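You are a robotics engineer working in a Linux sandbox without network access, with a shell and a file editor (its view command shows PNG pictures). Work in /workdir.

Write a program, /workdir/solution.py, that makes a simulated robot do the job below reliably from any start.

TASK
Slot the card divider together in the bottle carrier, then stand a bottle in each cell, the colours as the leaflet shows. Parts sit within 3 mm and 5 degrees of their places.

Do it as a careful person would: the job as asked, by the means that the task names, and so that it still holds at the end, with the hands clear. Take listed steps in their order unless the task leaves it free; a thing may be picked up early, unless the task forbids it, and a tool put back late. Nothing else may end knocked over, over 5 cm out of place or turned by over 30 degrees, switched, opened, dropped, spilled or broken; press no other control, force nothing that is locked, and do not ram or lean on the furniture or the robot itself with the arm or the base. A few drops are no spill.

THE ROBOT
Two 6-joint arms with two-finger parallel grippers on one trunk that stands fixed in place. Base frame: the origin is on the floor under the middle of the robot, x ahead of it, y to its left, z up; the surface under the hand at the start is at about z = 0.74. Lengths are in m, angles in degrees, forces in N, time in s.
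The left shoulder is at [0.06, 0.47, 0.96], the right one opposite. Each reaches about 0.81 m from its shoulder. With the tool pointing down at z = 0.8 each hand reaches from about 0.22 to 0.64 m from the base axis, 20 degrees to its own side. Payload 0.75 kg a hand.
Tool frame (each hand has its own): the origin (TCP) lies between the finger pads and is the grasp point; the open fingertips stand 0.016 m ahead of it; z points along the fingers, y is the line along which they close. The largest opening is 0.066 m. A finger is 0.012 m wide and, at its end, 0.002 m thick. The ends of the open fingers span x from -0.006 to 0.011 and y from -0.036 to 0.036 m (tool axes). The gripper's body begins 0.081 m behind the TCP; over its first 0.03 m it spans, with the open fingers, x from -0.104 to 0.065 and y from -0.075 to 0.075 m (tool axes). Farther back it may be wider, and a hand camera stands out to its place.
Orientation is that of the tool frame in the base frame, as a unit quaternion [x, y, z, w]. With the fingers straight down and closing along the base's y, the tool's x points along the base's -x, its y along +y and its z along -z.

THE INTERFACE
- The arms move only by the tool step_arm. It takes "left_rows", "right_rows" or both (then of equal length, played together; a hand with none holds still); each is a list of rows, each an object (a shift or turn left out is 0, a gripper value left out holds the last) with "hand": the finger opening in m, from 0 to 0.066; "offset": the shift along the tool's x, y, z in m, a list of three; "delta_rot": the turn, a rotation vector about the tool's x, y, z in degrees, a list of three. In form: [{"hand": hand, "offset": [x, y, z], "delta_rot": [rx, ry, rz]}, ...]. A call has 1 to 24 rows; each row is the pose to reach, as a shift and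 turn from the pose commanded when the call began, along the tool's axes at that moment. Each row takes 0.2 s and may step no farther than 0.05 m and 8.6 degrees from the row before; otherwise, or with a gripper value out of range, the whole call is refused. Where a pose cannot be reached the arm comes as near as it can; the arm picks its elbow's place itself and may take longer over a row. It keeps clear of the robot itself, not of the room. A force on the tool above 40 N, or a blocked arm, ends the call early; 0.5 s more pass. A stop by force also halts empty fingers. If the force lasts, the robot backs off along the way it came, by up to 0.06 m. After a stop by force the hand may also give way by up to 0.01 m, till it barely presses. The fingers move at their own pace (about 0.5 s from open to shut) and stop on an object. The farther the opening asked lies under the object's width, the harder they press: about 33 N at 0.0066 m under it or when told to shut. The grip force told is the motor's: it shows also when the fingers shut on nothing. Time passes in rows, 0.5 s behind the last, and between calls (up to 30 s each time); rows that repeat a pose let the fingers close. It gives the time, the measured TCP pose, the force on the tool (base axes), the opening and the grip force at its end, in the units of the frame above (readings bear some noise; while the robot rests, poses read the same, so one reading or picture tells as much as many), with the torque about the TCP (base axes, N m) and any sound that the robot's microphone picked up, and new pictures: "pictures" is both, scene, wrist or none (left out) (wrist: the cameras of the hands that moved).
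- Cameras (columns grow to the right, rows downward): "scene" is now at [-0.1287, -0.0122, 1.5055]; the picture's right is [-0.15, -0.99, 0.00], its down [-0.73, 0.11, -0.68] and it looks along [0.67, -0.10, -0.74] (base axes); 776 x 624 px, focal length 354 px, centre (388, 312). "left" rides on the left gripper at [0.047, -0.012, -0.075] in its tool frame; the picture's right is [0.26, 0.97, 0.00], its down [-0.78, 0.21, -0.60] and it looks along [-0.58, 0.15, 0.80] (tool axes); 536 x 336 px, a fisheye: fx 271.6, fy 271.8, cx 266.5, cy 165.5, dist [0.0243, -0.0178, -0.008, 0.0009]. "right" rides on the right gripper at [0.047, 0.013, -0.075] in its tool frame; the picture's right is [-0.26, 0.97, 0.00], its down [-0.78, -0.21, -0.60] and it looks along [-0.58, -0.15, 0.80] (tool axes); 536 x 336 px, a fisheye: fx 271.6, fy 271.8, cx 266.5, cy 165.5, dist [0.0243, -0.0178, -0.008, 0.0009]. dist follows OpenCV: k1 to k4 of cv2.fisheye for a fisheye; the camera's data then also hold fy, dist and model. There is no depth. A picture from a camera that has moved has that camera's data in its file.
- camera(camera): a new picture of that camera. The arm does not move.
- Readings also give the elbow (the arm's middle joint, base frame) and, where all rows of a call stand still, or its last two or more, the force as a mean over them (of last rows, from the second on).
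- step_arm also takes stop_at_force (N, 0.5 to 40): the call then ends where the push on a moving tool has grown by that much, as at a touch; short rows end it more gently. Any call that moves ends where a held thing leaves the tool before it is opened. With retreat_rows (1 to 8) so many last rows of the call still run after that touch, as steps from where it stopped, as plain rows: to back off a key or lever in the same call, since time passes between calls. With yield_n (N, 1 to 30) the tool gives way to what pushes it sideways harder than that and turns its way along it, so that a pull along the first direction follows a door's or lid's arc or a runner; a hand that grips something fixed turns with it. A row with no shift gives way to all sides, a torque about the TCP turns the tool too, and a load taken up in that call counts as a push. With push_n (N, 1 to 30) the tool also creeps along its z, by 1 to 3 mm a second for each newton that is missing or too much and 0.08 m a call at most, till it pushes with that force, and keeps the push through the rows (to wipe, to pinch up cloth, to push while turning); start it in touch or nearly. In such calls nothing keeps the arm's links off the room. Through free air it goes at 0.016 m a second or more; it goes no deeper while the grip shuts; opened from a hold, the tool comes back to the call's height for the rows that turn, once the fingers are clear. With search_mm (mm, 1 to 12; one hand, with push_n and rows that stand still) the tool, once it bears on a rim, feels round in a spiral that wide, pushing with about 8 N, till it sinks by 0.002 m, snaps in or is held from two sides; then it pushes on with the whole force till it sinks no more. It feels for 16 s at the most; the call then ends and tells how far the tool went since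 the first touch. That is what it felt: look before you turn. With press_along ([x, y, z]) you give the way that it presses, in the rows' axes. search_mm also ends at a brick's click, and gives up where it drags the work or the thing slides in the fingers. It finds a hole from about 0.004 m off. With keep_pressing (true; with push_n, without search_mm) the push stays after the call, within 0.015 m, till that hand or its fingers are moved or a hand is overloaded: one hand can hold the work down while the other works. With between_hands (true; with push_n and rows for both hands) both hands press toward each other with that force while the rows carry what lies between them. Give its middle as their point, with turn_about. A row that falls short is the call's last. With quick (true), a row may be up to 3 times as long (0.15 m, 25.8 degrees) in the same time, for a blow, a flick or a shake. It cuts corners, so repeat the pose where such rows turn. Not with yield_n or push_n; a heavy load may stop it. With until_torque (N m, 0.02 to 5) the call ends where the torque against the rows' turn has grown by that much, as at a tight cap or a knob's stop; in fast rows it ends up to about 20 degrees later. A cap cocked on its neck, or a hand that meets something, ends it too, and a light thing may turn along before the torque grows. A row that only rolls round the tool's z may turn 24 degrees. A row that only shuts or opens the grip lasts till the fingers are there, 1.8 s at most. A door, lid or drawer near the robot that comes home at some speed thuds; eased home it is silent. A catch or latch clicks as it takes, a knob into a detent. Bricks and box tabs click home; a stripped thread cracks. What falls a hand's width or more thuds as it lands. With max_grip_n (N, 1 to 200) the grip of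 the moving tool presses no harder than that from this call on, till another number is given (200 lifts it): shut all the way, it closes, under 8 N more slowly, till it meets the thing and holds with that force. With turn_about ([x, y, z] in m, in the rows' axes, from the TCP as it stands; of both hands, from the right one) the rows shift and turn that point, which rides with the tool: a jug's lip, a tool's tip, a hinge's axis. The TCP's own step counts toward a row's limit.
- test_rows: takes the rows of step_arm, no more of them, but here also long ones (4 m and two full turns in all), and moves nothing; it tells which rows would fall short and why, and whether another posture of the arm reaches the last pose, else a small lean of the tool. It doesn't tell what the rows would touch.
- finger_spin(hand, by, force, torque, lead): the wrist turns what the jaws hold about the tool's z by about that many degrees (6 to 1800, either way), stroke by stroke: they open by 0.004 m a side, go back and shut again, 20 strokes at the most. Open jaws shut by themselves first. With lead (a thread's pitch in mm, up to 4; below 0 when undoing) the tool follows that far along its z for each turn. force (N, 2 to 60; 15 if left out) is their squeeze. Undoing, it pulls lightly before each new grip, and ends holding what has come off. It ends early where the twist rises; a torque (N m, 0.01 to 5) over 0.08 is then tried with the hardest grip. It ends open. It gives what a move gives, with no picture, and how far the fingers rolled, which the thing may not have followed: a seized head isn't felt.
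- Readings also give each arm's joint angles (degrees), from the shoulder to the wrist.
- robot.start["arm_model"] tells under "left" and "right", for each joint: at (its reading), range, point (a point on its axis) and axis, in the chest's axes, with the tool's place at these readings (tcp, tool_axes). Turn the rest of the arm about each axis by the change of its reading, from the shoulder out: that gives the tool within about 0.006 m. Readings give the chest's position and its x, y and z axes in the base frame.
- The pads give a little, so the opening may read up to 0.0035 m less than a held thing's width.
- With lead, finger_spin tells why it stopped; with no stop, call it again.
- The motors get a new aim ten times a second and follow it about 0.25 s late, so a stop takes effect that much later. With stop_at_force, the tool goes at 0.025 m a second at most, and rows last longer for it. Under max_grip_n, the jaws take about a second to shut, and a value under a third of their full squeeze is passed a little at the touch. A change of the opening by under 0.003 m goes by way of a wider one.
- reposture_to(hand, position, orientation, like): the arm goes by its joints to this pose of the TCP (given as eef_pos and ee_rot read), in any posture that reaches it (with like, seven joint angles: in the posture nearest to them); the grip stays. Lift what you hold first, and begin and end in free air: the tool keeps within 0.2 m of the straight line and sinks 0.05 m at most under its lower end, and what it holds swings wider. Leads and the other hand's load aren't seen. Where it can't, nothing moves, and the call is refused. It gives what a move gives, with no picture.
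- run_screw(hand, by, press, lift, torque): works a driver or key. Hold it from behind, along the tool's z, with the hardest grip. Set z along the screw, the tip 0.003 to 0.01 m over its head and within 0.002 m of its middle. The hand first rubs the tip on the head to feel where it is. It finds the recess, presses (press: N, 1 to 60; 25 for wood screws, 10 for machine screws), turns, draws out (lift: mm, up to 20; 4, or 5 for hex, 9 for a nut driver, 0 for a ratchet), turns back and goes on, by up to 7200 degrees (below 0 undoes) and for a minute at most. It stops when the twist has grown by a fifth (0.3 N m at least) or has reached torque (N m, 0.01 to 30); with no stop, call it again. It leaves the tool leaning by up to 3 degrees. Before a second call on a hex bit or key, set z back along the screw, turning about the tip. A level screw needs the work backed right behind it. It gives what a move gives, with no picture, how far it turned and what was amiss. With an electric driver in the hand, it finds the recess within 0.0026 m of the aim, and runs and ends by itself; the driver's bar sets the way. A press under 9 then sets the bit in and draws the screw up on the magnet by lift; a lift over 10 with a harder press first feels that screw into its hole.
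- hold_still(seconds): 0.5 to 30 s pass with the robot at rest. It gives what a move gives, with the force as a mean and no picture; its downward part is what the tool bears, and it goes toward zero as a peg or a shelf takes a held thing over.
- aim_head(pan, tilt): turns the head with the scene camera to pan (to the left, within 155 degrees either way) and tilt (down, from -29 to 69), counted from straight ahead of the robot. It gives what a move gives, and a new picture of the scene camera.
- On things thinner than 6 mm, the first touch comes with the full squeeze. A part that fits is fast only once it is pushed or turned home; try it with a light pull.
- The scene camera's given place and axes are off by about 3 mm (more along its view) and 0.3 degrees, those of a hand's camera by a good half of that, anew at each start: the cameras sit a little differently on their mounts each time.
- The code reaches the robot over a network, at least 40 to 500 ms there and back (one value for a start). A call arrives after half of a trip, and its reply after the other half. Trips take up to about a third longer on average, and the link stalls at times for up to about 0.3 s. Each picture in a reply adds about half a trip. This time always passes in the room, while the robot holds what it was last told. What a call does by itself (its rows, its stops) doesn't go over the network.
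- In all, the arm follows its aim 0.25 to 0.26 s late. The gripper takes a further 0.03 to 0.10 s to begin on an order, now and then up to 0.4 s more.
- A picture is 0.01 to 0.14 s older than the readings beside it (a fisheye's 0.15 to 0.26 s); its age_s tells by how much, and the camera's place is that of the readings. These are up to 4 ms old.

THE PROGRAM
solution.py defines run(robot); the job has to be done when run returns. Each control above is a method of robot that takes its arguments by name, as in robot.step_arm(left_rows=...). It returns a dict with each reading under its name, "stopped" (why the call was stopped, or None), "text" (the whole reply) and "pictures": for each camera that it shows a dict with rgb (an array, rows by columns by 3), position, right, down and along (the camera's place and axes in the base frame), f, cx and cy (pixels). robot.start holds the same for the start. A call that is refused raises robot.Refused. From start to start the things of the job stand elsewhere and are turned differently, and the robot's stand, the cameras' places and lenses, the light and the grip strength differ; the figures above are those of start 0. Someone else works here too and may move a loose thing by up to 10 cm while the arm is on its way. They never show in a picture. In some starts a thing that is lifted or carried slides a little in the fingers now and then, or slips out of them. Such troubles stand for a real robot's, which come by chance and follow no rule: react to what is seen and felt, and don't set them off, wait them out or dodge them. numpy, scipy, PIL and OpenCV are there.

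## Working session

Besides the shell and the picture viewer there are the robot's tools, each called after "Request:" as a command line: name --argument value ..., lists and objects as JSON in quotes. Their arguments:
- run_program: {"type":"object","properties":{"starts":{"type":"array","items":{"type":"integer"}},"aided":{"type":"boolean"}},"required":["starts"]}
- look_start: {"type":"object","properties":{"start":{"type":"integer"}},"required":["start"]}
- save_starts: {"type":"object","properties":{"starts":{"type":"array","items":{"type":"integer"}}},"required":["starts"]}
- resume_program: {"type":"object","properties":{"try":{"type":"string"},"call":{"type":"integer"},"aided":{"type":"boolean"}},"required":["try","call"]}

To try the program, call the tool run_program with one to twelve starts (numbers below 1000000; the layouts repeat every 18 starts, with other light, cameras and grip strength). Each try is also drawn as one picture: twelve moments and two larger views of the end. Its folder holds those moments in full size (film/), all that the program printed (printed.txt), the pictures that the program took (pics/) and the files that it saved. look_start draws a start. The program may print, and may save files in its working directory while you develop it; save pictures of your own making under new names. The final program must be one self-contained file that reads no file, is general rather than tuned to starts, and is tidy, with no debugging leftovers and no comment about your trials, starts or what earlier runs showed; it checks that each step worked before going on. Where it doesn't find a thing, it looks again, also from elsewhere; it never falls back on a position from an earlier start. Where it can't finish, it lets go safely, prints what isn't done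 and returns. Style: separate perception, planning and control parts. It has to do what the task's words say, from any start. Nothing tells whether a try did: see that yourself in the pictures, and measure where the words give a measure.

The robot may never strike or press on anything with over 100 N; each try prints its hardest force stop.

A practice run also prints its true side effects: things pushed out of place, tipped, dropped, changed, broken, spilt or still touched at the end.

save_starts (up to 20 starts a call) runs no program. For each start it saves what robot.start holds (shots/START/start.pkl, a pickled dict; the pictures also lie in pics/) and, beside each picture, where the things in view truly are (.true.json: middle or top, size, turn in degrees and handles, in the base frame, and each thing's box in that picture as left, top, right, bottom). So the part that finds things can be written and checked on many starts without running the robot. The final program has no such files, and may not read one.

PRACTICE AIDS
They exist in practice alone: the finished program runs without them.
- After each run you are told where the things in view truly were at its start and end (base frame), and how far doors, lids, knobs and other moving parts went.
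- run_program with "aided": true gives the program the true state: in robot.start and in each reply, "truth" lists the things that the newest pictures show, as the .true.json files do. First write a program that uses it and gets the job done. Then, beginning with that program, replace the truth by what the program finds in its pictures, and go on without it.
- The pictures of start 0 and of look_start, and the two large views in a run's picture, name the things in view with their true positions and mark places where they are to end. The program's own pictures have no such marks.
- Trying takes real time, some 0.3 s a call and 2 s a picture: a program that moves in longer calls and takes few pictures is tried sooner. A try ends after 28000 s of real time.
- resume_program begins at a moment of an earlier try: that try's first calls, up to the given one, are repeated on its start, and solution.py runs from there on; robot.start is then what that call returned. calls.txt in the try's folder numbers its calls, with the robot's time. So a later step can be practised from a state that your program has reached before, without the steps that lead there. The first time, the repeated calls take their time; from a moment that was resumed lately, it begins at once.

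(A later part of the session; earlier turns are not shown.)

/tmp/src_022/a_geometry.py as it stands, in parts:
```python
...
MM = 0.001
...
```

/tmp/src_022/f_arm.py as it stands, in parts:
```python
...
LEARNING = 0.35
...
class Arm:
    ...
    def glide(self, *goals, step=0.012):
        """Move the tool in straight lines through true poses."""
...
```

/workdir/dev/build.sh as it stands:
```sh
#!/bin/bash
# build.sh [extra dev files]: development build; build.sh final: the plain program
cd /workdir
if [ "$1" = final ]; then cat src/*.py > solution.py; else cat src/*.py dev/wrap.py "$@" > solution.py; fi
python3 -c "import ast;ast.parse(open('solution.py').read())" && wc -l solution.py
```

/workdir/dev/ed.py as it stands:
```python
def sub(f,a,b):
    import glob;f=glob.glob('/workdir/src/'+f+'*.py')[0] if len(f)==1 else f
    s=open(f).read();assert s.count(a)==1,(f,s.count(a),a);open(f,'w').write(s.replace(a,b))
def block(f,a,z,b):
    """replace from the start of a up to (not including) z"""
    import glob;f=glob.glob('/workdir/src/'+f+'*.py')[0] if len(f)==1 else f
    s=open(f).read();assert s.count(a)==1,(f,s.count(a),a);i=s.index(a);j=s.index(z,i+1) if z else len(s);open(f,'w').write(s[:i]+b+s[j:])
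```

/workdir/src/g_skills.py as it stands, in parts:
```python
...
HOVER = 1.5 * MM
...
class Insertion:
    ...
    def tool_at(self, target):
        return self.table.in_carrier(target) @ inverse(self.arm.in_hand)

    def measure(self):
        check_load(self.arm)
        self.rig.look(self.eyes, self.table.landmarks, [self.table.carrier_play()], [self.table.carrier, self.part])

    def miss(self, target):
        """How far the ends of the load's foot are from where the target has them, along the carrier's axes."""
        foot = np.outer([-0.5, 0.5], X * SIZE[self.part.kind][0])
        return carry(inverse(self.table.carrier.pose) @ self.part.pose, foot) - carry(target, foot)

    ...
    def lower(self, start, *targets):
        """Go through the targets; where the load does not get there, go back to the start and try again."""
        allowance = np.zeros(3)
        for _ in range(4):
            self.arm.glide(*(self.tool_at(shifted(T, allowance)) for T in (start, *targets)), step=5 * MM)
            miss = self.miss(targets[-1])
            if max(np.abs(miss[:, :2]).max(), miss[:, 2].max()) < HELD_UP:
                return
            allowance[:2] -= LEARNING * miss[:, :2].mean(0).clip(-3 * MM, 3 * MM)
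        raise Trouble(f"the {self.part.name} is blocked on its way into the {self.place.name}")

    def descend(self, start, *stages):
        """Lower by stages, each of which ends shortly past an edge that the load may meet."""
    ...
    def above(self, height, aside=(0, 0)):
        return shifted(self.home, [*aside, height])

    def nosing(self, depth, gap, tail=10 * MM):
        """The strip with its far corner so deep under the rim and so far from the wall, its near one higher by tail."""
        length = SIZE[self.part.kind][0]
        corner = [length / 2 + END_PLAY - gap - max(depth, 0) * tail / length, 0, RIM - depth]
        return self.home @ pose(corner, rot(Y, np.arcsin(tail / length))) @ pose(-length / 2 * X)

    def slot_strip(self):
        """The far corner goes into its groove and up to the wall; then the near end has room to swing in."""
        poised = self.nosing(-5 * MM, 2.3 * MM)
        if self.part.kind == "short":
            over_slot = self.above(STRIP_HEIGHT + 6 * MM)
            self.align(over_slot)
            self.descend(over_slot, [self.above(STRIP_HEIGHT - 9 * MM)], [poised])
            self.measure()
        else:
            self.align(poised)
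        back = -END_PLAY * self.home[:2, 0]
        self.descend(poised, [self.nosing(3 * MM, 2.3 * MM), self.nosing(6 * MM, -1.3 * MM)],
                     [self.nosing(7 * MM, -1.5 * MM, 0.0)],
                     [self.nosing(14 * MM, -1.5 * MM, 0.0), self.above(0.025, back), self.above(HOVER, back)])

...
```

Request:
run_program --starts '[313,314,315,316,317]' --aided true

```text
start 313: the program ran to its end; ended at 843 s after 436 calls; force stops 0; side effects: none; picture: runs/029_start313/film.png
truly, at the start (base frame, m): long divider strip middle [0.64, 0.23, 0.781], turned -90.0 degrees; short divider strip middle [0.5, 0.15, 0.781], turned 0.0 degrees; short divider strip middle [0.5, 0.22, 0.781], turned 0.0 degrees; short divider strip middle [0.5, 0.29, 0.781], turned 0.0 degrees; miniature bottle middle [0.249, -0.348, 0.809], turned -130.0 degrees; miniature bottle middle [0.572, -0.562, 0.809], turned 137.0 degrees; miniature bottle middle [0.324, -0.54, 0.809], turned 123.0 degrees; miniature bottle middle [0.626, -0.171, 0.809], turned -13.0 degrees; miniature bottle middle [0.391, -0.132, 0.809], turned -117.0 degrees; miniature bottle middle [0.595, -0.369, 0.809], turned -168.0 degrees; miniature bottle middle [0.448, -0.258, 0.809], turned 130.0 degrees; miniature bottle middle [0.305, -0.227, 0.809], turned -77.0 degrees; bottle carrier middle [0.515, -0.05, 0.769], turned -90.0 degrees
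truly, at the end (base frame, m): long divider strip middle [0.517, -0.051, 0.787], turned -90.0 degrees; short divider strip middle [0.517, -0.051, 0.787], turned -180.0 degrees; short divider strip middle [0.517, -0.101, 0.787], turned 180.0 degrees; short divider strip middle [0.516, -0.001, 0.787], turned 1.0 degrees; miniature bottle middle [0.249, -0.348, 0.809], turned -130.0 degrees; miniature bottle middle [0.572, -0.562, 0.809], turned 137.0 degrees; miniature bottle middle [0.324, -0.54, 0.809], turned 123.0 degrees; miniature bottle middle [0.626, -0.171, 0.809], turned -13.0 degrees; miniature bottle middle [0.513, -0.33, 0.809], turned -125.0 degrees; miniature bottle middle [0.595, -0.369, 0.809], turned -168.0 degrees; miniature bottle middle [0.448, -0.258, 0.809], turned 130.0 degrees; miniature bottle middle [0.305, -0.227, 0.809], turned -77.0 degrees
FAKE MOVE long strip [-33.  -67.6  -0. ]
Trouble: not seen where expected: long strip.
FAKE MOVE short strip [24.2 67.1 -0. ]
Trouble: the short strip is not where it was.
FAKE MOVE short strip [52.2 -5.8 -0. ]
Trouble: the short strip is not where it was.
FAKE MOVE short strip [-74.6  31.7  -0. ]
Trouble: not seen where expected: short strip.
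FAKE MOVE amber bottle [-11.8  21.9  -0. ]
Trouble: the amber bottle is not where it was.
FAKE MOVE amber bottle [-4.8 13.4 -0. ]
DIVIDER OK
Not done: nothing sits in the back cell 2, back cell 3, back cell 1, back cell 4, front cell 2, front cell 3, front cell 1, front cell 4.

start 314: the program ran to its end; ended at 1214 s after 526 calls; force stops 0; side effects: none; picture: runs/029_start314/film.png
truly, at the start (base frame, m): long divider strip middle [0.59, 0.18, 0.781], turned -90.0 degrees; short divider strip middle [0.45, 0.1, 0.781], turned 0.0 degrees; short divider strip middle [0.45, 0.17, 0.781], turned 0.0 degrees; short divider strip middle [0.45, 0.24, 0.781], turned 0.0 degrees; miniature bottle middle [0.285, -0.098, 0.809], turned 90.0 degrees; miniature bottle middle [0.357, -0.344, 0.809], turned -5.0 degrees; miniature bottle middle [0.553, -0.518, 0.809], turned 11.0 degrees; miniature bottle middle [0.587, -0.322, 0.809], turned -165.0 degrees; miniature bottle middle [0.591, -0.238, 0.809], turned 85.0 degrees; miniature bottle middle [0.462, -0.426, 0.809], turned -119.0 degrees; miniature bottle middle [0.713, -0.407, 0.809], turned -46.0 degrees; miniature bottle middle [0.354, 0.022, 0.809], turned 102.0 degrees; bottle carrier middle [0.465, -0.1, 0.769], turned -90.0 degrees
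truly, at the end (base frame, m): long divider strip middle [0.465, -0.105, 0.787], turned -90.0 degrees; short divider strip middle [0.464, -0.054, 0.787], turned 0.0 degrees; short divider strip middle [0.465, -0.105, 0.787], turned -179.0 degrees; short divider strip middle [0.465, -0.155, 0.787], turned -179.0 degrees; miniature bottle middle [0.564, -0.422, 0.809], turned 30.0 degrees; miniature bottle middle [0.357, -0.344, 0.809], turned -5.0 degrees; miniature bottle middle [0.553, -0.518, 0.809], turned 11.0 degrees; miniature bottle middle [0.587, -0.322, 0.809], turned -165.0 degrees; miniature bottle middle [0.385, -0.512, 0.809], turned 45.0 degrees; miniature bottle middle [0.462, -0.426, 0.809], turned -119.0 degrees; miniature bottle middle [0.713, -0.407, 0.809], turned -46.0 degrees; miniature bottle middle [0.264, -0.267, 0.809], turned 110.0 degrees
FAKE MOVE long strip [ 37.8 -43.7  -0. ]
Trouble: the long strip is not where it was.
FAKE MOVE clear bottle [-70.7  31.   -0. ]
Trouble: not seen where expected: clear bottle.
FAKE MOVE short strip [-59.   15.4  -0. ]
Trouble: not seen where expected: short strip.
FAKE MOVE short strip [ 35.6 -17.2  -0. ]
Trouble: the short strip is not where it was.
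FAKE MOVE short strip [23.8 41.8 -0. ]
Trouble: the short strip is not where it was.
FAKE MOVE blue bottle [ 26.5 -29.7  -0. ]
Trouble: the blue bottle is not where it was.
FAKE MOVE amber bottle [ -1.2 -87.7  -0. ]
Trouble: not seen where expected: amber bottle.
DIVIDER OK
Not done: nothing sits in the back cell 2, back cell 3, back cell 1, back cell 4, front cell 2, front cell 3, front cell 1, front cell 4.

start 315: the program ran to its end; ended at 676 s after 368 calls; force stops 0; side effects: none; picture: runs/029_start315/film.png
truly, at the start (base frame, m): long divider strip middle [0.59, 0.38, 0.781], turned -90.0 degrees; short divider strip middle [0.45, 0.3, 0.781], turned 0.0 degrees; short divider strip middle [0.45, 0.37, 0.781], turned 0.0 degrees; short divider strip middle [0.45, 0.44, 0.781], turned 0.0 degrees; miniature bottle middle [0.243, -0.149, 0.809], turned 91.0 degrees; miniature bottle middle [0.332, 0.09, 0.809], turned -131.0 degrees; miniature bottle middle [0.711, -0.323, 0.809], turned -35.0 degrees; miniature bottle middle [0.59, -0.088, 0.809], turned -14.0 degrees; miniature bottle middle [0.543, -0.153, 0.809], turned 178.0 degrees; miniature bottle middle [0.498, -0.399, 0.809], turned -157.0 degrees; miniature bottle middle [0.234, -0.062, 0.809], turned 81.0 degrees; miniature bottle middle [0.682, -0.142, 0.809], turned -118.0 degrees; bottle carrier middle [0.465, 0.1, 0.769], turned -90.0 degrees
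truly, at the end (base frame, m): long divider strip middle [0.467, 0.099, 0.787], turned -90.0 degrees; short divider strip middle [0.467, 0.1, 0.787], turned 0.0 degrees; short divider strip middle [0.466, 0.049, 0.787], turned 180.0 degrees; short divider strip middle [0.466, 0.15, 0.787], turned -180.0 degrees; miniature bottle middle [0.243, -0.149, 0.809], turned 91.0 degrees; miniature bottle middle [0.439, -0.179, 0.809], turned -141.0 degrees; miniature bottle middle [0.711, -0.323, 0.809], turned -35.0 degrees; miniature bottle middle [0.59, -0.088, 0.809], turned -14.0 degrees; miniature bottle middle [0.439, -0.267, 0.809], turned 179.0 degrees; miniature bottle middle [0.498, -0.399, 0.809], turned -157.0 degrees; miniature bottle middle [0.234, -0.062, 0.809], turned 81.0 degrees; miniature bottle middle [0.682, -0.142, 0.809], turned -118.0 degrees
FAKE MOVE long strip [ 31. -60.  -0.]
Trouble: the long strip is not where it was.
FAKE MOVE short strip [-66.4 -40.5  -0. ]
Trouble: not seen where expected: short strip.
FAKE MOVE short strip [-13.2 -15.5  -0. ]
Trouble: the short strip is not where it was.
FAKE MOVE short strip [72.6 63.9 -0. ]
Trouble: not seen where expected: short strip.
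DIVIDER OK
Not done: nothing sits in the back cell 2, back cell 3, back cell 1, back cell 4, front cell 2, front cell 3, front cell 1, front cell 4.

start 316: the program ran to its end; ended at 937 s after 470 calls; force stops 0; side effects: none; picture: runs/029_start316/film.png
truly, at the start (base frame, m): long divider strip middle [0.64, 0.23, 0.781], turned -90.0 degrees; short divider strip middle [0.5, 0.15, 0.781], turned 0.0 degrees; short divider strip middle [0.5, 0.22, 0.781], turned 0.0 degrees; short divider strip middle [0.5, 0.29, 0.781], turned 0.0 degrees; miniature bottle middle [0.549, -0.342, 0.809], turned -122.0 degrees; miniature bottle middle [0.638, -0.557, 0.809], turned 147.0 degrees; miniature bottle middle [0.397, -0.512, 0.809], turned -106.0 degrees; miniature bottle middle [0.642, -0.232, 0.809], turned 165.0 degrees; miniature bottle middle [0.686, -0.109, 0.809], turned 98.0 degrees; miniature bottle middle [0.508, -0.427, 0.809], turned 166.0 degrees; miniature bottle middle [0.382, -0.351, 0.809], turned -114.0 degrees; miniature bottle middle [0.426, -0.208, 0.809], turned 79.0 degrees; bottle carrier middle [0.515, -0.05, 0.769], turned -90.0 degrees
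truly, at the end (base frame, m): long divider strip middle [0.516, -0.043, 0.787], turned -97.0 degrees; short divider strip middle [0.516, -0.043, 0.787], turned -7.0 degrees; short divider strip middle [0.511, -0.093, 0.787], turned 173.0 degrees; short divider strip middle [0.522, 0.007, 0.787], turned -6.0 degrees; miniature bottle middle [0.549, -0.342, 0.809], turned -122.0 degrees; miniature bottle middle [0.638, -0.557, 0.809], turned 147.0 degrees; miniature bottle middle [0.397, -0.512, 0.809], turned -106.0 degrees; miniature bottle middle [0.642, -0.232, 0.809], turned 165.0 degrees; miniature bottle middle [0.266, -0.124, 0.809], turned 178.0 degrees; miniature bottle middle [0.508, -0.427, 0.809], turned 166.0 degrees; miniature bottle middle [0.382, -0.351, 0.809], turned -114.0 degrees; miniature bottle middle [0.426, -0.208, 0.809], turned 79.0 degrees
FAKE MOVE long strip [-60.6 -47.6  -0. ]
Trouble: the long strip is not where it was.
FAKE MOVE short strip [20.9 47.9 -0. ]
Trouble: the short strip is not where it was.
FAKE MOVE short strip [-11.5  -9.7  -0. ]
FAKE MOVE short strip [-27.5 -33.7  -0. ]
Trouble: the short strip is not where it was.
Trouble: the short strip is blocked on its way into the left slot.
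Trouble: the short strip is blocked on its way into the left slot.
FAKE MOVE amber bottle [48.4 10.5 -0. ]
Trouble: the amber bottle is not where it was.
DIVIDER OK
Not done: nothing sits in the back cell 2, back cell 3, back cell 1, back cell 4, front cell 2, front cell 3, front cell 1, front cell 4.

start 317: the program ran to its end; ended at 1151 s after 506 calls; force stops 0; side effects: none; picture: runs/029_start317/film.png
truly, at the start (base frame, m): long divider strip middle [0.59, 0.23, 0.781], turned -90.0 degrees; short divider strip middle [0.45, 0.15, 0.781], turned 0.0 degrees; short divider strip middle [0.45, 0.22, 0.781], turned 0.0 degrees; short divider strip middle [0.45, 0.29, 0.781], turned 0.0 degrees; miniature bottle middle [0.625, -0.108, 0.809], turned 23.0 degrees; miniature bottle middle [0.538, -0.373, 0.809], turned 23.0 degrees; miniature bottle middle [0.292, -0.325, 0.809], turned 51.0 degrees; miniature bottle middle [0.402, -0.296, 0.809], turned -82.0 degrees; miniature bottle middle [0.628, -0.335, 0.809], turned -32.0 degrees; miniature bottle middle [0.476, -0.507, 0.809], turned 175.0 degrees; miniature bottle middle [0.294, -0.13, 0.809], turned -30.0 degrees; miniature bottle middle [0.28, -0.023, 0.809], turned -99.0 degrees; bottle carrier middle [0.465, -0.05, 0.769], turned -90.0 degrees
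truly, at the end (base frame, m): long divider strip middle [0.467, -0.052, 0.787], turned -89.0 degrees; short divider strip middle [0.467, -0.052, 0.787], turned 0.0 degrees; short divider strip middle [0.468, -0.102, 0.787], turned 180.0 degrees; short divider strip middle [0.466, -0.002, 0.787], turned 180.0 degrees; miniature bottle middle [0.625, -0.108, 0.809], turned 23.0 degrees; miniature bottle middle [0.538, -0.373, 0.809], turned 23.0 degrees; miniature bottle middle [0.292, -0.325, 0.809], turned 51.0 degrees; miniature bottle middle [0.402, -0.296, 0.809], turned -82.0 degrees; miniature bottle middle [0.657, -0.27, 0.809], turned -12.0 degrees; miniature bottle middle [0.476, -0.507, 0.809], turned 175.0 degrees; miniature bottle middle [0.598, -0.54, 0.809], turned -101.0 degrees; miniature bottle middle [0.596, -0.45, 0.809], turned -170.0 degrees
FAKE MOVE long strip [-12.6 -86.2  -0. ]
Trouble: the long strip is not where it was.
FAKE MOVE blue bottle [-58.7 -23.1  -0. ]
Trouble: the blue bottle is not where it was.
FAKE MOVE short strip [60.7 35.6 -0. ]
Trouble: the short strip is not where it was.
FAKE MOVE short strip [-33.6  15.7  -0. ]
Trouble: the short strip is not where it was.
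FAKE MOVE short strip [ 1.8 61.7 -0. ]
Trouble: the short strip is not where it was.
FAKE MOVE blue bottle [ -5.7 -65.6  -0. ]
Trouble: the blue bottle is not where it was.
FAKE MOVE amber bottle [24.7 50.9 -0. ]
Trouble: the amber bottle is not where it was.
DIVIDER OK
Not done: nothing sits in the back cell 2, back cell 3, back cell 1, back cell 4, front cell 2, front cell 3, front cell 1, front cell 4.
```

```bash
cd /workdir; n=$(grep -n "blocked" runs/029_start316/trace.txt | head -1 | cut -d: -f1); sed -n "$((n-34)),$((n+62))p" runs/029_start316/trace.txt | cut -c1-235
```

```text
[328 666s]   look True short strip [0.88] err[-1.3 -1.3 -0.5] lean 0.0/0 moved [ 0.4 -0.2  0.6 -0.  -0.1  0. ] [-0.1 -0.3  0.   0.   0.   0. ]
[329 668s]     mv l 6 [471.4 295.2 812. ] e [-1.   0.1 -1.4 -0.   0.5  0.1] F [-0.8, 0.7, 1.6] q [-33.  23. 125. 102.  22.  55.]
[330 670s]     grip l 0.0 0.0016 e [ 0.4  0.1  0.1  0.1 -0.  -0. ] F [-1.5, 0.1, 1.4]
[331 672s]     mv l 7 [470.  295.2 840.6] e [ 0.  -0.8 -0.7  0.2  0.1 -0.1] F [0.4, 0.0, -2.7] q [-33.  18. 124.  88.  22.  70.]
[332 674s]     mv l 9 [470.  294.5 972.8] e [-0.2  0.6 -1.1  0.2  0.2  0.1] F [0.7, -0.1, -2.1] q [-33.   1. 116.  41.  34. 121.]
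[332 674s] PLAN 0.0s ('short strip', array([499.2, 295.7, 900.8]), 'left slot', [('left', 42, 0.9)])
[333 680s]     mv r 23 [ 316.7 -561.1 1075.6] e [ 0.5  0.2 -0.  -0.1  0.1 -0.2] F [2.7, -0.6, 1.7] q [ -20.  -20.  108.   -0.   88. -115.]
[334 684s]     mv l 14 [488.1   6.1 978.7] e [-0.6  0.3 -0.4 -0.   0.1  0. ] F [-3.0, 5.2, -1.4] q [-58.  45.  45.  37.  70. 117.]
[335 689s]     mv r 22 [ 528.5 -136.5  876.2] e [-0.9  1.1 -0.3 -0.1 -0.2  0.2] F [-5.6, -4.2, 0.1] q [ 26.  48.  54.  27.  78. -88.]
[336 690s]     mv l 5 [488.1   6.1 920.7] e [-0.7 -0.3  0.1  0.1  0.   0. ] F [0.1, -0.6, 1.3] q [-58.  47.  53.  40.  63. 111.]
[339 692s]   look True short strip [0.97, 0.68] err[-0.4  0.4 -0.6] lean 0.1/0 | carrier [0.8, 0.92] true[0.517, -0.05]-89 off[2.  6.4 0.5] | mat [0.74, 0.86]  moved [-0.1  0.5  0.  -0.1  0.   0. ] [-0.  -0.2 -0.1  0.  -0.   0. ] [ 0.3
[339 692s]       miss [-0.7 -1.3 17. ] [-0.2 -1.3 16.8]
[340 696s]     mv l 7 [488.5   5.6 888.6] e [-0.8 -0.4  0.2  0.   0.1 -0.4] F [0.5, -0.6, 0.6] q [-58.  49.  55.  42.  59. 107.]
[340 696s]       miss [ 0.3 -0.9  0.2] [ 0.9 -0.9  0. ]
[341 697s]     mv l 4 [494.3   5.8 879.2] e [ 0.1 -0.6  0.8 -0.1  0.   0.1] F [-3.3, 4.4, -0.3] q [-56.  53.  47.  34.  63. 114.]
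[341 697s]       miss [0.7 0.1 0.9] [0.5 0.  0.8]
[344 698s]   look True short strip [0.95, 0.69] err[0.1 0.2 0. ] lean 5.6/6 | carrier [0.84, 0.93] true[0.517, -0.05]-89 off[2.1 6.3 0.5] | mat [0.76, 0.89]  moved [-0.   0.3 -0.  -0.  -0.   0. ] [ 0. -0.  0.  0. -0.  0.] [ 0.1 -0.   0
[345 702s]     mv l 4 [497.3   5.8 868.2] e [-1.  -1.8  6.4 -0.2 -0.3  0. ] F [-6.7, 5.7, 5.5] q [-56.  53.  47.  33.  63. 115.]
[345 702s]       miss [ 2.1 -0.7  6.3] [ 2.  -0.6  6.8]
[346 703s]     mv l 5 [497.6   6.5 868.2] e [-2.9 -2.2  5.2 -0.  -0.4 -0.2] F [-7.6, 5.4, 3.8] q [-56.  53.  48.  34.  63. 114.]
[346 703s]       miss [ 1.3 -2.3  5. ] [ 1.8 -2.3  5.6]
[347 705s]     mv l 5 [498.4   7.1 868.2] e [-4.3 -2.7  4.  -0.  -0.  -0.3] F [-7.1, 6.7, 4.9] q [-56.  53.  48.  33.  63. 115.]
[347 705s]       miss [ 1.2 -3.3  4. ] [ 1.8 -3.3  4. ]
[348 707s]     mv l 5 [499.4   7.6 868.2] e [-3.9 -3.2  3.5 -0.2 -0.  -0.4] F [-5.6, 6.9, 2.9] q [-56.  53.  48.  33.  62. 115.]
[348 707s]       miss [ 1.4 -1.8  3.5] [ 2.1 -1.8  3.5]
[348 707s] RETRIES short 3 54
[349 708s]     mv l 4 [490.5   5.6 859.5] e [ 0.5 -1.2  5.8 -0.3 -0.2 -0.2] F [2.6, -4.2, 1.7] q [-58.  51.  55.  42.  57. 105.]
[349 708s]       miss [1.6 0.7 5.7] [1.8 0.7 6. ]
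[350 711s]     mv l 7 [490.3   6.2 859.5] e [ 0.9 -0.3  5.8 -0.4 -0.1 -0.1] F [2.7, -5.2, 1.6] q [-58.  51.  56.  42.  57. 105.]
[350 711s]       miss [0.2 0.8 5.8] [0.3 0.8 6. ]
[351 713s]     mv l 7 [490.    6.3 859.5] e [ 1.2 -0.1  5.8 -0.5 -0.2  0.1] F [2.5, -3.7, 1.9] q [-58.  51.  56.  43.  57. 105.]
[351 713s]       miss [0.1 0.9 5.7] [-0.   0.9  6.1]
[352 715s]     mv l 7 [489.7   6.3 859.5] e [ 1.  -0.4  5.9 -0.4 -0.3  0. ] F [2.4, -4.4, 1.7] q [-58.  51.  56.  43.  57. 105.]
[352 715s]       miss [0.2 0.6 5.8] [0.1 0.6 6.4]
[352 715s] !! Trouble: the short strip is blocked on its way into the left slot.
[353 717s]     mv l 7 [490.6   6.  971.4] e [-0.5  0.6 -0.8 -0.1 -0.1  0.1] F [0.7, -1.2, -2.4] q [-58.  46.  46.  38.  69. 116.]
[355 719s]     mv r 5 [ 528.5 -134.5  932. ] e [-1.   0.8 -1.   0.   0.1  0.5] F [0.8, -0.2, -1.7] q [ 26.  46.  47.  27.  86. -84.]
[356 720s] PLAN 0.1s ('short strip', array([520.1,   6.7, 902.9]), 'left slot', [('left', 41, 0.7)])
[357 722s]     mv l 4 [488.5   5.6 977.5] e [-0.5  0.4 -1.  -0.3  0.3  0.1] F [-3.9, 5.6, -1.3] q [-58.  46.  44.  37.  71. 117.]
[358 724s]     mv r 4 [ 528.7 -136.8  876.2] e [ 0.4  0.1  0.6  0.1 -0.4  0.1] F [0.4, 0.9, 1.2] q [ 26.  48.  54.  27.  77. -88.]
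[359 726s]     mv l 5 [488.5   5.6 919.5] e [ 0.4  0.   0.4 -0.1  0.1  0.2] F [0.1, -0.2, 0.4] q [-58.  48.  51.  39.  63. 111.]
[362 727s]   look True short strip [0.96, 0.7] err[-1.   0.4  0.2] lean 0.3/0 | carrier [0.89, 0.91] true[0.515, -0.046]-92 off[2.2 6.  0.5] | mat [0.93, 0.95]  moved [-0.2  0.2 -0.1 -0.1  0.   0. ] [-0.1 -0.3 -0.2  0.1  0.   0.1] [-1.
[362 727s]       miss [ 5.2 -1.4 13.9] [ 0.1 -1.6 13.4]
[363 730s]     mv l 2 [489.3  10.7 903.5] e [-0.2  0.3 -1.2 -0.1  0.2  0.1] F [3.6, -6.0, -1.4] q [-57.  46.  58.  41.  57. 110.]
[366 731s]   look True short strip [0.95, 0.69] err[-0.8  0.3  0.2] lean 0.2/0 | carrier [0.86, 0.92] true[0.515, -0.046]-92 off[2.1 6.1 0.5] | mat [0.93, 0.95]  moved [-0.2  0.1  0.1 -0.   0.  -0. ] [-0.2 -0.1  0.1  0.  -0.   0. ] [-0
[366 731s]       miss [-0.3 -0.3 -1.2] [-0.3 -0.3 -1.5]
[367 734s]     mv l 4 [489.2  10.7 888.4] e [ 0.4  0.6 -0.8  0.1  0.1  0. ] F [0.0, -0.4, 0.9] q [-57.  47.  59.  42.  56. 109.]
[367 734s]       miss [-0.7  0.3 -0.7] [-0.8  0.3 -0.9]
[368 736s]     mv l 4 [495.1  10.6 879.1] e [-0.1 -0.7  1.8 -0.2 -0.3 -0.1] F [-3.4, 4.9, 0.6] q [-56.  50.  53.  33.  59. 116.]
[368 736s]       miss [0.9 0.3 1.7] [1.1 0.3 2.1]
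[371 737s]   look True short strip [0.97, 0.69] err[-0.5  0.3 -0.4] lean 5.5/6 | carrier [0.84, 0.93] true[0.515, -0.046]-92 off[2.2 6.1 0.5] | mat [0.9, 0.94]  moved [-0.2  0.2 -0.3 -0.   0.  -0. ] [-0.3 -0.2 -0.1 -0.  -0.  -0. ] [ 0.
[372 740s]     mv l 4 [498.3  10.5 868.3] e [-0.7 -2.9  6.7 -0.2 -0.4 -0.3] F [-5.1, 4.1, 3.2] q [-55.  51.  51.  33.  60. 117.]
[372 740s]       miss [ 3.  -0.2  6.6] [ 3.5 -0.2  7.2]
[373 741s]     mv l 5 [498.3  11.6 868.3] e [-2.3 -3.6  5.  -0.1 -0.4 -0.2] F [-2.6, 3.3, 2.0] q [-56.  51.  52.  33.  59. 117.]
[373 741s]       miss [ 2.7 -1.7  4.8] [ 3.1 -1.6  5.5]
[374 743s]     mv l 5 [499.   12.6 868.3] e [-2.6 -3.6  3.5 -0.  -0.2 -0.4] F [-6.3, 6.2, 3.5] q [-55.  51.  52.  33.  59. 117.]
[374 743s]       miss [ 1.5 -1.5  3.4] [ 2.1 -1.5  3.7]
[375 745s]     mv l 5 [499.5  13.2 868.3] e [-2.6 -2.1  2.5 -0.3 -0.1 -0.3] F [-6.5, 5.7, 1.6] q [-55.  51.  53.  33.  58. 117.]
[375 745s]       miss [-0.3 -1.1  2.5] [ 0.1 -1.1  2.7]
[375 745s] RETRIES short 3 54
[376 746s]     mv l 4 [491.4  10.7 859.6] e [ 1.1  0.7 -0.2 -0.1  0.1  0.3] F [4.8, -4.8, -1.1] q [-57.  50.  59.  42.  53. 107.]
[376 746s]       miss [-0.5  1.  -0.2] [-1.   1.  -0.3]
[377 749s]     mv l 11 [488.9  10.8 817.1] e [ 4.9 -3.9 37.3 -1.1 -2.7  0.2] F [-12.3, 11.6, 24.7] q [-58.  50.  61.  47.  51. 102.]
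[377 749s]       miss [ 5.   8.3 36.5] [ 4.7  8.2 41.1]
[378 752s]     mv l 12 [487.9  11.9 817.1] e [ 7.3 -1.8 35.6 -1.1 -2.5  0.5] F [-12.6, 14.4, 24.4] q [-57.  50.  61.  47.  51. 102.]
[378 752s]       miss [ 1.9  9.3 34.8] [ 1.   9.2 39. ]
[379 756s]     mv l 12 [486.9  12.4 817.1] e [ 7.9 -1.6 34.4 -1.2 -2.6  0.5] F [-10.9, 11.8, 23.1] q [-57.  50.  62.  47.  51. 101.]
[379 756s]       miss [ 1.3  9.1 33.6] [ 0.5  9.  38. ]
[380 759s]     mv l 13 [485.8  12.8 817.1] e [ 7.3 -1.8 35.  -1.1 -2.5  0.5] F [-11.6, 11.9, 23.3] q [-57.  50.  62.  47.  51. 101.]
[380 759s]       miss [ 1.1  7.3 34.3] [ 0.3  7.2 38.5]
[380 759s] !! Trouble: the short strip is blocked on its way into the left slot.
[381 762s]     mv l 8 [493.1  11.  970.2] e [ 0.6  0.9 -1.2 -0.1  0.1  0.2] F [0.0, 1.3, -2.4] q [-57.  43.  53.  39.  63. 115.]
[383 764s]     mv r 5 [ 528.1 -138.1  932. ] e [ 0.6 -1.  -0.7 -0.1  0.3 -0.2] F [-0.6, 0.2, -2.1] q [ 25.  46.  48.  26.  86. -83.]
[384 765s] PLAN 0.1s ('short strip', array([525.9,   9.7, 901.5]), 'left slot', [('left', 41, 0.6)])
[385 767s]     mv l 4 [489.4  10.8 977.6] e [ 0.1  0.1 -1.   0.  -0.   0.2] F [-3.6, 4.3, -0.2] q [-57.  43.  48.  36.  67. 119.]
[386 768s]     mv r 4 [ 528.5 -133.   876.2] e [ 0.1  0.4  1.1 -0.2  0.1  0.1] F [-0.8, 0.9, 1.6] q [ 26.  48.  53.  27.  79. -87.]
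[387 770s]     mv l 5 [489.4  10.8 919.6] e [ 0.4 -0.2  0.3  0.1 -0.1 -0.1] F [1.1, -0.5, 1.8] q [-57.  45.  56.  39.  60. 113.]
[390 771s]   look True short strip [0.97, 0.68] err[-0.6  0.6 -0.1] lean 2.9/3 | carrier [0.84, 0.92] true[0.515, -0.043]-96 off[2.  6.2 0.5] | mat [0.9, 0.94]  moved [-0.2  0.3  0.  -0.1  0.   0. ] [ 0.1 -0.1 -0.2  0.  -0.   0.1] [-0.
[390 771s]       miss [ 5.7 -5.9 16.9] [-0.6 -6.3 12. ]
[391 774s]     mv l 3 [492.5  15.6 902.9] e [-0.8 -0.1 -1.3 -0.   0.4  0.1] F [2.5, -5.2, -1.8] q [-57.  43.  64.  44.  51. 110.]
[394 775s]   look True short strip [0.97, 0.75] err[-0.9  0.5 -0.2] lean 0.3/0 | carrier [0.87, 0.92] true[0.515, -0.043]-96 off[2.1 6.4 0.5] | mat [0.92, 0.94]  moved [-0.1  0.2  0.1 -0.   0.  -0. ] [-0.2 -0.1 -0.   0.  -0.   0.1] [ 0
[394 775s]       miss [ 0.6 -0.8 -0.4] [ 0.3 -0.8 -0.9]
[395 778s]     mv l 4 [492.7  15.8 887.5] e [ 0.1 -0.4 -0.1 -0.1  0.   0.1] F [1.1, -0.6, 1.7] q [-57.  45.  65.  46.  50. 107.]
[395 778s]       miss [ 0.5  0.1 -0.1] [ 0.3  0.1 -0.1]
[396 780s]     mv l 4 [498.4  15.2 878.2] e [-0.5  0.2 -0.7 -0.1 -0.  -0. ] F [-3.3, 4.2, -0.6] q [-55.  47.  59.  36.  53. 116.]
[396 780s]       miss [-0.  -0.4 -0.7] [ 0.1 -0.4 -0.7]
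[399 781s]   look True short strip [0.97, 0.83] err[-0.3  0.3  0.5] lean 6.0/6 | carrier [0.83, 0.93] true[0.515, -0.043]-96 off[2.  6.5 0.5] | mat [0.92, 0.94]  moved [-0.1  0.1  0.2 -0.   0.  -0. ] [-0.2 -0.  -0.1  0.   0.   0. ] [-0
[400 784s]     mv l 4 [501.2  15.1 867.2] e [-1.2 -0.2 -0.4  0.1 -0.   0. ] F [-3.9, 4.2, 0.5] q [-55.  49.  59.  37.  52. 116.]
[400 784s]       miss [ 0.2 -1.2 -0.4] [ 0.2 -1.2 -0.4]
[401 785s]     mv l 4 [494.5  15.7 858.5] e [ 0.8  0.4 -0.1 -0.1  0.3  0.2] F [2.6, -3.9, -1.4] q [-56.  47.  66.  47.  47. 105.]
[401 785s]       miss [-0.2  0.5  0. ] [-0.7  0.5 -0.4]
[402 788s]     mv l 11 [492.1  15.9 816. ] e [ 1.5  0.5  1.3 -0.1 -0.3 -0.1] F [1.2, -0.7, 1.9] q [-57.  51.  67.  52.  44.  98.]
[402 788s]       miss [-0.7  1.7  1.2] [-0.5  1.7  1.6]
[405 789s]   look True short strip [0.96, 0.9] err[-1.1 -0.8 -0.6] lean 0.2/0 | carrier [0.92, 0.96] true[0.516, -0.043]-97 off[2.8 6.6 0.5] | mat [0.76, 0.94]  moved [-1.2 -0.3  1.3 -0.1  0.  -0.1] [ 0.   0.2 -0.2  0.   0.1  0. ] [ 1.
[405 789s]       miss [ 1.2 -1.3  1.9] [ 0.4 -1.3  2. ]
[406 793s]     grip l 0.016 0.016 e [ 0.   0.2 -0.3  0.  -0.1  0.1] F [-0.6, -0.5, -0.7]
[407 795s]     mv l 7 [492.6  16.1 912.9] e [-0.4  0.1 -1.1  0.1  0.1 -0.1] F [1.0, -0.2, -2.1] q [-57.  43.  64.  44.  52. 110.]
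```

```bash
cd /workdir; cat runs/01[6-8]*/trace.txt runs/02[6-9]*/trace.txt | grep -c SEAT;  cat runs/01[6-8]*/trace.txt runs/02[6-9]*/trace.txt | grep SEAT | awk '{print $4,$5}' | sed 's/.* bottle/bottle/' | sort | uniq -c; grep RETRIES runs/01[6-8]*/trace.txt runs/02[6-9]*/trace.txt | sed 's/runs.//; s/.trace.txt//' ; grep -c blocked runs/01[6-8]*/printed.txt runs/02[0-9]*/printed.txt | grep -v ":0"; cat src/f_arm.py
```

```text
272
    160 bottle
     37 long strip
     75 short strip
018_start109:[158 346s] RETRIES short 1 48
018_start114:[117 244s] RETRIES long 1 54
018_start116:[81 163s] RETRIES long 1 54
027_start303:[567 1451s] RETRIES short 1 77
027_start307:[121 260s] RETRIES long 1 54
028_start310:[81 173s] RETRIES long 1 54
028_start313:[85 165s] RETRIES long 2 54
028_start315:[149 308s] RETRIES long 1 48
029_start314:[110 242s] RETRIES long 1 54
029_start314:[455 1053s] RETRIES short 1 54
029_start316:[229 465s] RETRIES short 1 6
029_start316:[348 707s] RETRIES short 3 54
029_start316:[375 745s] RETRIES short 3 54
runs/017_start106/printed.txt:1
runs/017_start109/printed.txt:1
runs/022_start208/printed.txt:1
runs/027_start303/printed.txt:4
runs/028_start313/printed.txt:1
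runs/028_start314/printed.txt:2
runs/028_start315/printed.txt:2
runs/029_start316/printed.txt:2


# ======================================================================================================================
# Control: moving an arm
# ======================================================================================================================

RUN_UP = 9 * MM
# The share of a miss that the next try allows for; the rest is scatter.
LEARNING = 0.35


class Trouble(Exception):
    """A step did not work."""


class NotSeen(Trouble):
    """A picture does not show a thing where it was thought to be."""


class Arm:
    """Drives one arm along joint paths, leading each joint by its sag and by the friction in its way of travel."""

    SAG = np.array([0, 0.165, 0.18, 0.55, 0.55, 0]) * DEG
    FRICTION = np.array([0.27, 0.18, 0.40, 0.14, 0.11, 0.28]) * DEG
    FRICTION_PER_LOAD = np.array([0, 0.077, 0, 0.15, 0, 0]) * DEG
    REVERSAL = np.array([0.05, 0.1, 0.12, 0.15, 0.15, 0.2]) * DEG
    LEAST_ELBOW = 17 * DEG

    def __init__(self, robot, side):
        self.robot, self.side = robot, side
        self.chain = Chain(side, robot.start)
        self.load = self.in_hand = None
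        self.note(robot.start)
        self.calibration = Calibration(self.chain, self.q, robot.start["pictures"][side])
        self.command = self.resting_command()

    def note(self, reply):
        self.q = self.chain.joints_from(reply)
        self.opening = reply[self.side + "_gripper_width"]
        if self.load:
            self.load.pose = self.pose @ self.in_hand

    @property
    def pose(self):
        return self.chain.true_pose(self.q)

    def tool_balls(self):
        balls = hand_balls(self.opening)
        return np.r_[balls, load_balls(self.load.kind, self.in_hand)] if self.load else balls

    def balls(self):
        return arm_balls(self.chain, self.q, hand_balls(self.opening))

    def trail(self, q, way):
        """How far the joints come to rest from their command after travelling this way."""
        torque = self.chain.gravity(q, BOTTLE_WEIGHT if self.load and self.load.kind == "bottle" else 0.0)
        return self.SAG * torque - way * (self.FRICTION + self.FRICTION_PER_LOAD * np.abs(torque))

    def resting_command(self):
        return self.q - self.trail(self.q, 0.0)

    def anchor(self):
        """In free air: command an absolute pose, so that later steps, which are relative, start from a known one."""
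        self.command = self.resting_command()
        T = self.chain.read_pose(self.command)
        like = np.insert(self.command * self.chain.signs / DEG, 2, 0.0)
        self.note(self.robot.reposture_to(hand=self.side, position=T[:3, 3].tolist(), like=like.tolist(),
                                          orientation=Rotation.from_matrix(T[:3, :3]).as_quat().tolist()))

    def send(self, commands, opening=None, **options):
        """Play joint commands as rows, as many calls as that takes."""
        commands = self.chain.divide([self.command, *commands], 0.045, 8 * DEG)
        for first in range(0, len(commands), 24):
            part = commands[first:first + 24]
            steps = inverse(self.chain.read_pose(self.command)) @ self.chain.read_pose(part)
            rows = [{"offset": T[:3, 3].round(6).tolist(),
                     "delta_rot": Rotation.from_matrix(T[:3, :3]).as_rotvec(degrees=True).round(4).tolist()}
                    for T in steps]
            if opening is not None:
                rows = [dict(row, hand=opening) for row in rows]
            reply = self.robot.step_arm(**{self.side + "_rows": rows}, **options)
            self.note(reply)
            self.command = part[-1]
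            if reply["stopped"] or "out of reach" in reply["text"]:
                self.command = self.resting_command()
                raise Trouble(f"the {self.side} arm stopped: {reply['stopped'] or 'out of reach'}")

    def follow(self, path, opening=None):
        """Move through the joint readings of the path, one row each."""
        if np.isnan(path).any():
            raise Trouble(f"the {self.side} arm does not reach")
        commands, way = [], np.zeros(6)
        for before, q in zip([self.q, *path], path):
            way = np.clip(way + (q - before) / self.REVERSAL, -1, 1)
            commands.append(q - self.trail(q, way))
        low = np.where(np.arange(6) == 2, self.LEAST_ELBOW, self.chain.low + 0.5 * DEG)
        self.send(np.clip(commands, low, self.chain.high - 0.5 * DEG), opening)

    def glide(self, *goals, step=0.012):
        """Move the tool in straight lines through true poses."""
        poses = [self.pose]
        for goal in goals:
            twist = twist_between(poses[-1], goal, goal[:3, 3])
            rows = int(max(np.linalg.norm(twist[:3]) / step, np.linalg.norm(twist[3:]) / (2 * DEG))) + 1
            poses.extend(line(poses[-1], goal, rows))
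        self.follow(self.chain.solve(np.array(poses[1:])))

    def settle(self, goal, point, tolerance, tries=4):
        """Come down to a pose, anew from just above till a point of the tool's frame is where it should be.
        Shorter corrections would get lost in the joints' friction."""
        aim = goal
        for _ in range(tries):
            run_up = [shifted(aim, RUN_UP * Z)] if self.pose[2, 3] < aim[2, 3] + RUN_UP else []
            self.glide(*run_up, aim, step=7 * MM)
            miss = carry(self.pose, point) - carry(goal, point)
            if np.linalg.norm(miss * [1, 1, 0.5]) < tolerance:
                break
            aim = shifted(aim, -LEARNING * miss.clip(-3 * MM, 3 * MM))

    def move_over(self, T, first, last, opening=None):
        """Move up or down between two heights above a pose, gently at both ends."""
        share = (1 - np.cos(np.linspace(0, np.pi, int(abs(last - first) / 0.018) + 3)[1:])) / 2
        self.follow(self.chain.solve(raised(self.chain, T, first + share * (last - first))[0]), opening)

    def rise(self, height):
        self.move_over(self.pose, 0.0, height)

    def grip(self, opening):
        self.send([self.resting_command()], opening)

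    def feels(self, thing):
        """Whether the shut fingers stand as far apart as the thing keeps them."""
        low, high = (0.011, 0.024) if thing.kind == "bottle" else (0.001, 0.008)
        return low < self.opening < high or (thing.fallen and 0.034 < self.opening < 0.05)

    def let_go(self, opening):
        self.load = None
        self.grip(opening)

    def load_play(self):
        """How the load may sit otherwise than thought: it can slide and swivel between the pads."""
        turn = [2, 3, 1] if self.load.fallen else [0.7, 1.8, 0.7] if self.load.kind == "bottle" else [0.5, 3, 0.5]
        return play_in(self.pose, [self.load], np.array([3, 1.2, 3]) * MM, np.array(turn) * DEG)
```

```bash
cd /workdir; for x in 018_start114:117 018_start116:81 027_start307:121 028_start310:81 029_start314:110 029_start314:455 018_start109:158 028_start315:149 029_start316:229; do r=${x%:*}; n=${x#*:}; echo == $x; k=$(grep -n "^\[$n .*RETRIES" runs/$r/trace.txt | cut -d: -f1); sed -n "$((k-7)),$((k-1))p" runs/$r/trace.txt | grep -B1 -A4 "look" | tail -6 | cut -c1-135; done
```

```text
== 018_start114:117
[112 239s]     mv r 6 [568.4 -19.7 891. ] e [ 0.6 -0.2  1.  -0.1 -0.2  0.1] F [1.1, 1.8, 0.9] q [ 30.  59.  38.  47.  63. 106.]
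[115 240s]   look True long strip [0.9, 0.7] err[ 1.   0.  -0.7] lean 0.6/1 | carrier [0.99, 0.84] true[0.565, 0.0]-90 off[3.3 6.  0.5]
[115 240s]       miss [-0.1  1.2  7.9] [-0.4  0.8 15.8]
[116 242s]     mv r 6 [567.9 -13.7 869.6] e [ 1.9 -3.7 -1.5 -0.4  0.1  0. ] F [-7.1, -6.0, 0.2] q [ 31.  63.  34.  44.  64. 108.]
[116 242s]       miss [ 4.2  1.8 -0.9] [ 4.3  1.7 -2.3]
[117 244s]     mv r 6 [567.3 -12.6 869.6] e [-0.1 -4.1 -3.6 -0.2  0.1 -0. ] F [-7.4, -5.9, 0.5] q [ 31.  62.  36.  44.  63. 107.]
== 018_start116:81
[76 158s]     mv l 6 [472.9 -75.9 891.1] e [ 0.1  1.  -0.4  0.1 -0.1  0.2] F [-0.5, -0.7, 1.1] q [ -45.   55.   44.  -36.   54. -120.]
[79 159s]   look True long strip [0.89, 0.67] err[ 0.1  0.3 -0.2] lean 0.3/1 | carrier [0.99, 0.91] true[0.465, -0.1]-90 off[7.8 0.2 0.
[79 159s]       miss [1.3 0.  7. ] [ 1.6  0.5 17.6]
[80 161s]     mv l 6 [472.8 -81.  868.5] e [ 1.9  3.2 -1.6  0.5  0.1  0.1] F [-2.2, 5.3, 0.1] q [ -46.   60.   37.  -31.   58. -124.]
[80 161s]       miss [-3.9  1.8 -0.8] [-4.   1.9 -2.7]
[81 163s]     mv l 6 [472.1 -82.  868.5] e [ 1.3  1.7 -1.9  0.1  0.2 -0. ] F [-4.7, 5.6, 0.7] q [ -46.   60.   37.  -32.   58. -124.]
== 027_start307:121
[116 253s]     mv l 6 [465.2  26.4 890. ] e [ 0.3  1.2 -1.1  0.1 -0.2  0.2] F [0.7, 0.0, 1.5] q [ -40.   41.   68.  -32.   54. -114.]
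[119 255s]   look True long strip [0.82, 0.67] err[ 0.1 -0.5  0.3] lean 0.4/0 | carrier [0.99, 0.74] true[0.465, 0.0]-90 off[0.4 0.7 0.
[119 255s]       miss [ 0.8 -0.2  7.4] [ 1.1  0.7 16.1]
[120 258s]     mv l 6 [465.5  22.  866.9] e [ 0.8  4.3 -1.9  0.3  0.1  0.1] F [-4.2, 4.6, 0.0] q [ -40.   44.   66.  -29.   54. -116.]
[120 258s]       miss [-4.7  0.5 -1.6] [-4.7  1.  -2.6]
[121 260s]     mv l 6 [465.3  20.9 866.9] e [-0.8  1.8 -0.9  0.1 -0.3 -0.1] F [-2.3, 3.0, -0.2] q [ -41.   44.   66.  -29.   53. -116.]
== 028_start310:81
[76 167s]     mv l 6 [458.4  21.4 892.2] e [-0.5  0.8  0.4  0.2  0.1 -0.4] F [0.3, -0.3, 1.4] q [ -38.   41.   67.  -35.   56. -111.]
[79 168s]   look True long strip [0.85, 0.69] err[-0.5 -0.5  0. ] lean 0.3/0 | carrier [0.98, 0.83] true[0.465, 0.0]-90 off[-6.4 -2.7  
[79 168s]       miss [-0.1 -0.8  5.8] [ 0.2 -0.5 15.2]
[80 172s]     mv l 6 [458.6  15.9 868.9] e [ 2.1  3.3 -2.   0.4  0.   0.1] F [-4.6, 4.9, 0.1] q [ -39.   44.   65.  -32.   56. -114.]
[80 172s]       miss [-3.8  2.  -1.5] [-3.9  2.3 -2.9]
[81 173s]     mv l 6 [457.9  14.9 868.9] e [0.7 0.5 0.  0.  0.1 0.3] F [-2.9, 3.6, 0.4] q [ -39.   44.   65.  -32.   55. -114.]
== 029_start314:110
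[105 234s]     mv l 6 [471.6 -74.5 892.5] e [ 0.6 -0.5 -0.4  0.1 -0.2 -0.2] F [0.5, -1.2, 0.2] q [ -45.   56.   42.  -36.   56. -121.]
[108 236s]   look True long strip [0.88, 0.66] err[-0.1  3.  -0.5] lean 0.2/0 | carrier [0.95, 0.87] true[0.465, -0.1]-90 off[6.4 1.1 0
[108 236s]       miss [-0.6  0.9  7.2] [-0.3  1.1 16.7]
[109 240s]     mv l 6 [471.8 -82.9 869.4] e [ 3.9  2.   3.  -0.1 -0.4  0. ] F [-5.4, 8.4, 2.5] q [ -46.   61.   34.  -32.   59. -125.]
[109 240s]       miss [-1.9  4.3  2.8] [-1.9  4.5  3.2]
[110 242s]     mv l 5 [470.8 -83.5 869.4] e [ 2.7  2.6 -1.9  0.2 -0.2  0.1] F [1.0, 0.6, 1.3] q [ -46.   61.   35.  -32.   58. -125.]
== 029_start314:455
[450 1045s]       miss [-1.4  0.7  0.3] [-1.   0.7  0.4]
[453 1047s]   look True short strip [0.93, 0.86] err[-0.2 -0.3  0.5] lean 5.7/6 | carrier [0.76, 0.94] true[0.466, -0.105]-90 off[5.9 1
[454 1051s]     mv l 4 [451.8 -54.  870.1] e [-1.5  0.2  4.7 -0.2 -0.4 -0.3] F [-2.0, 0.9, 2.8] q [-63.  61.  33.  33.  72. 111.]
[454 1051s]       miss [-0.1 -1.   4.5] [ 0.4 -0.9  5.2]
[455 1053s]     mv l 5 [452.1 -53.9 870.1] e [-3.5 -0.5 -0.1 -0.   0.  -0.2] F [-4.7, 7.0, 0.7] q [-63.  61.  33.  33.  72. 111.]
[455 1053s]       miss [ 0.4 -3.3 -0.1] [ 0.8 -3.3 -0.2]
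== 018_start109:158
[155 339s]   look True short strip [0.92, 0.58] err[ 0.1  0.6 -0.9] lean 6.8/6 | carrier [0.93, 0.9] true[0.465, 0.0]-90 off[-2.1  5.6 
[156 342s]     mv l 4 [442.6 -44.5 869.6] e [-0.6 -1.1  2.6  0.1 -0.1  0.1] F [-3.0, 4.4, 2.2] q [-62.  66.  21.  28.  80. 116.]
[156 342s]       miss [ 1.  -0.5  2.5] [ 0.9 -0.5  2.7]
[157 344s]     mv l 4 [435.6 -44.5 860.9] e [-0.9 -1.6  3.9 -0.4  0.2 -0.1] F [2.9, -6.4, 1.4] q [-64.  59.  38.  35.  70. 107.]
[157 344s]       miss [ 2.1 -1.1  4. ] [ 2.3 -1.1  3.6]
== 028_start315:149
== 029_start316:229
```

```bash
cd /workdir/dev; PYTHONPATH=. python3 - <<'E'
from ed import *
sub('g','''go back to the start and try again."""''','''go back to the start, look, and try again."""''')
sub('g','''            allowance[:2] -= LEARNING * miss[:, :2].mean(0).clip(-3 * MM, 3 * MM)
''','''            allowance[:2] -= LEARNING * miss[:, :2].mean(0).clip(-3 * MM, 3 * MM)
            self.arm.glide(self.tool_at(start), step=5 * MM)
            self.measure()
''')
sub('g','''                     [self.nosing(14 * MM, -1.5 * MM, 0.0), self.above(0.025, back), self.above(HOVER, back)])''',
'''                     [self.nosing(14 * MM, -1.5 * MM, 0.0), self.above(0.025, back)], [self.above(HOVER, back)])''')
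E
cd ..; dev/build.sh
```

```text
2420 solution.py
```

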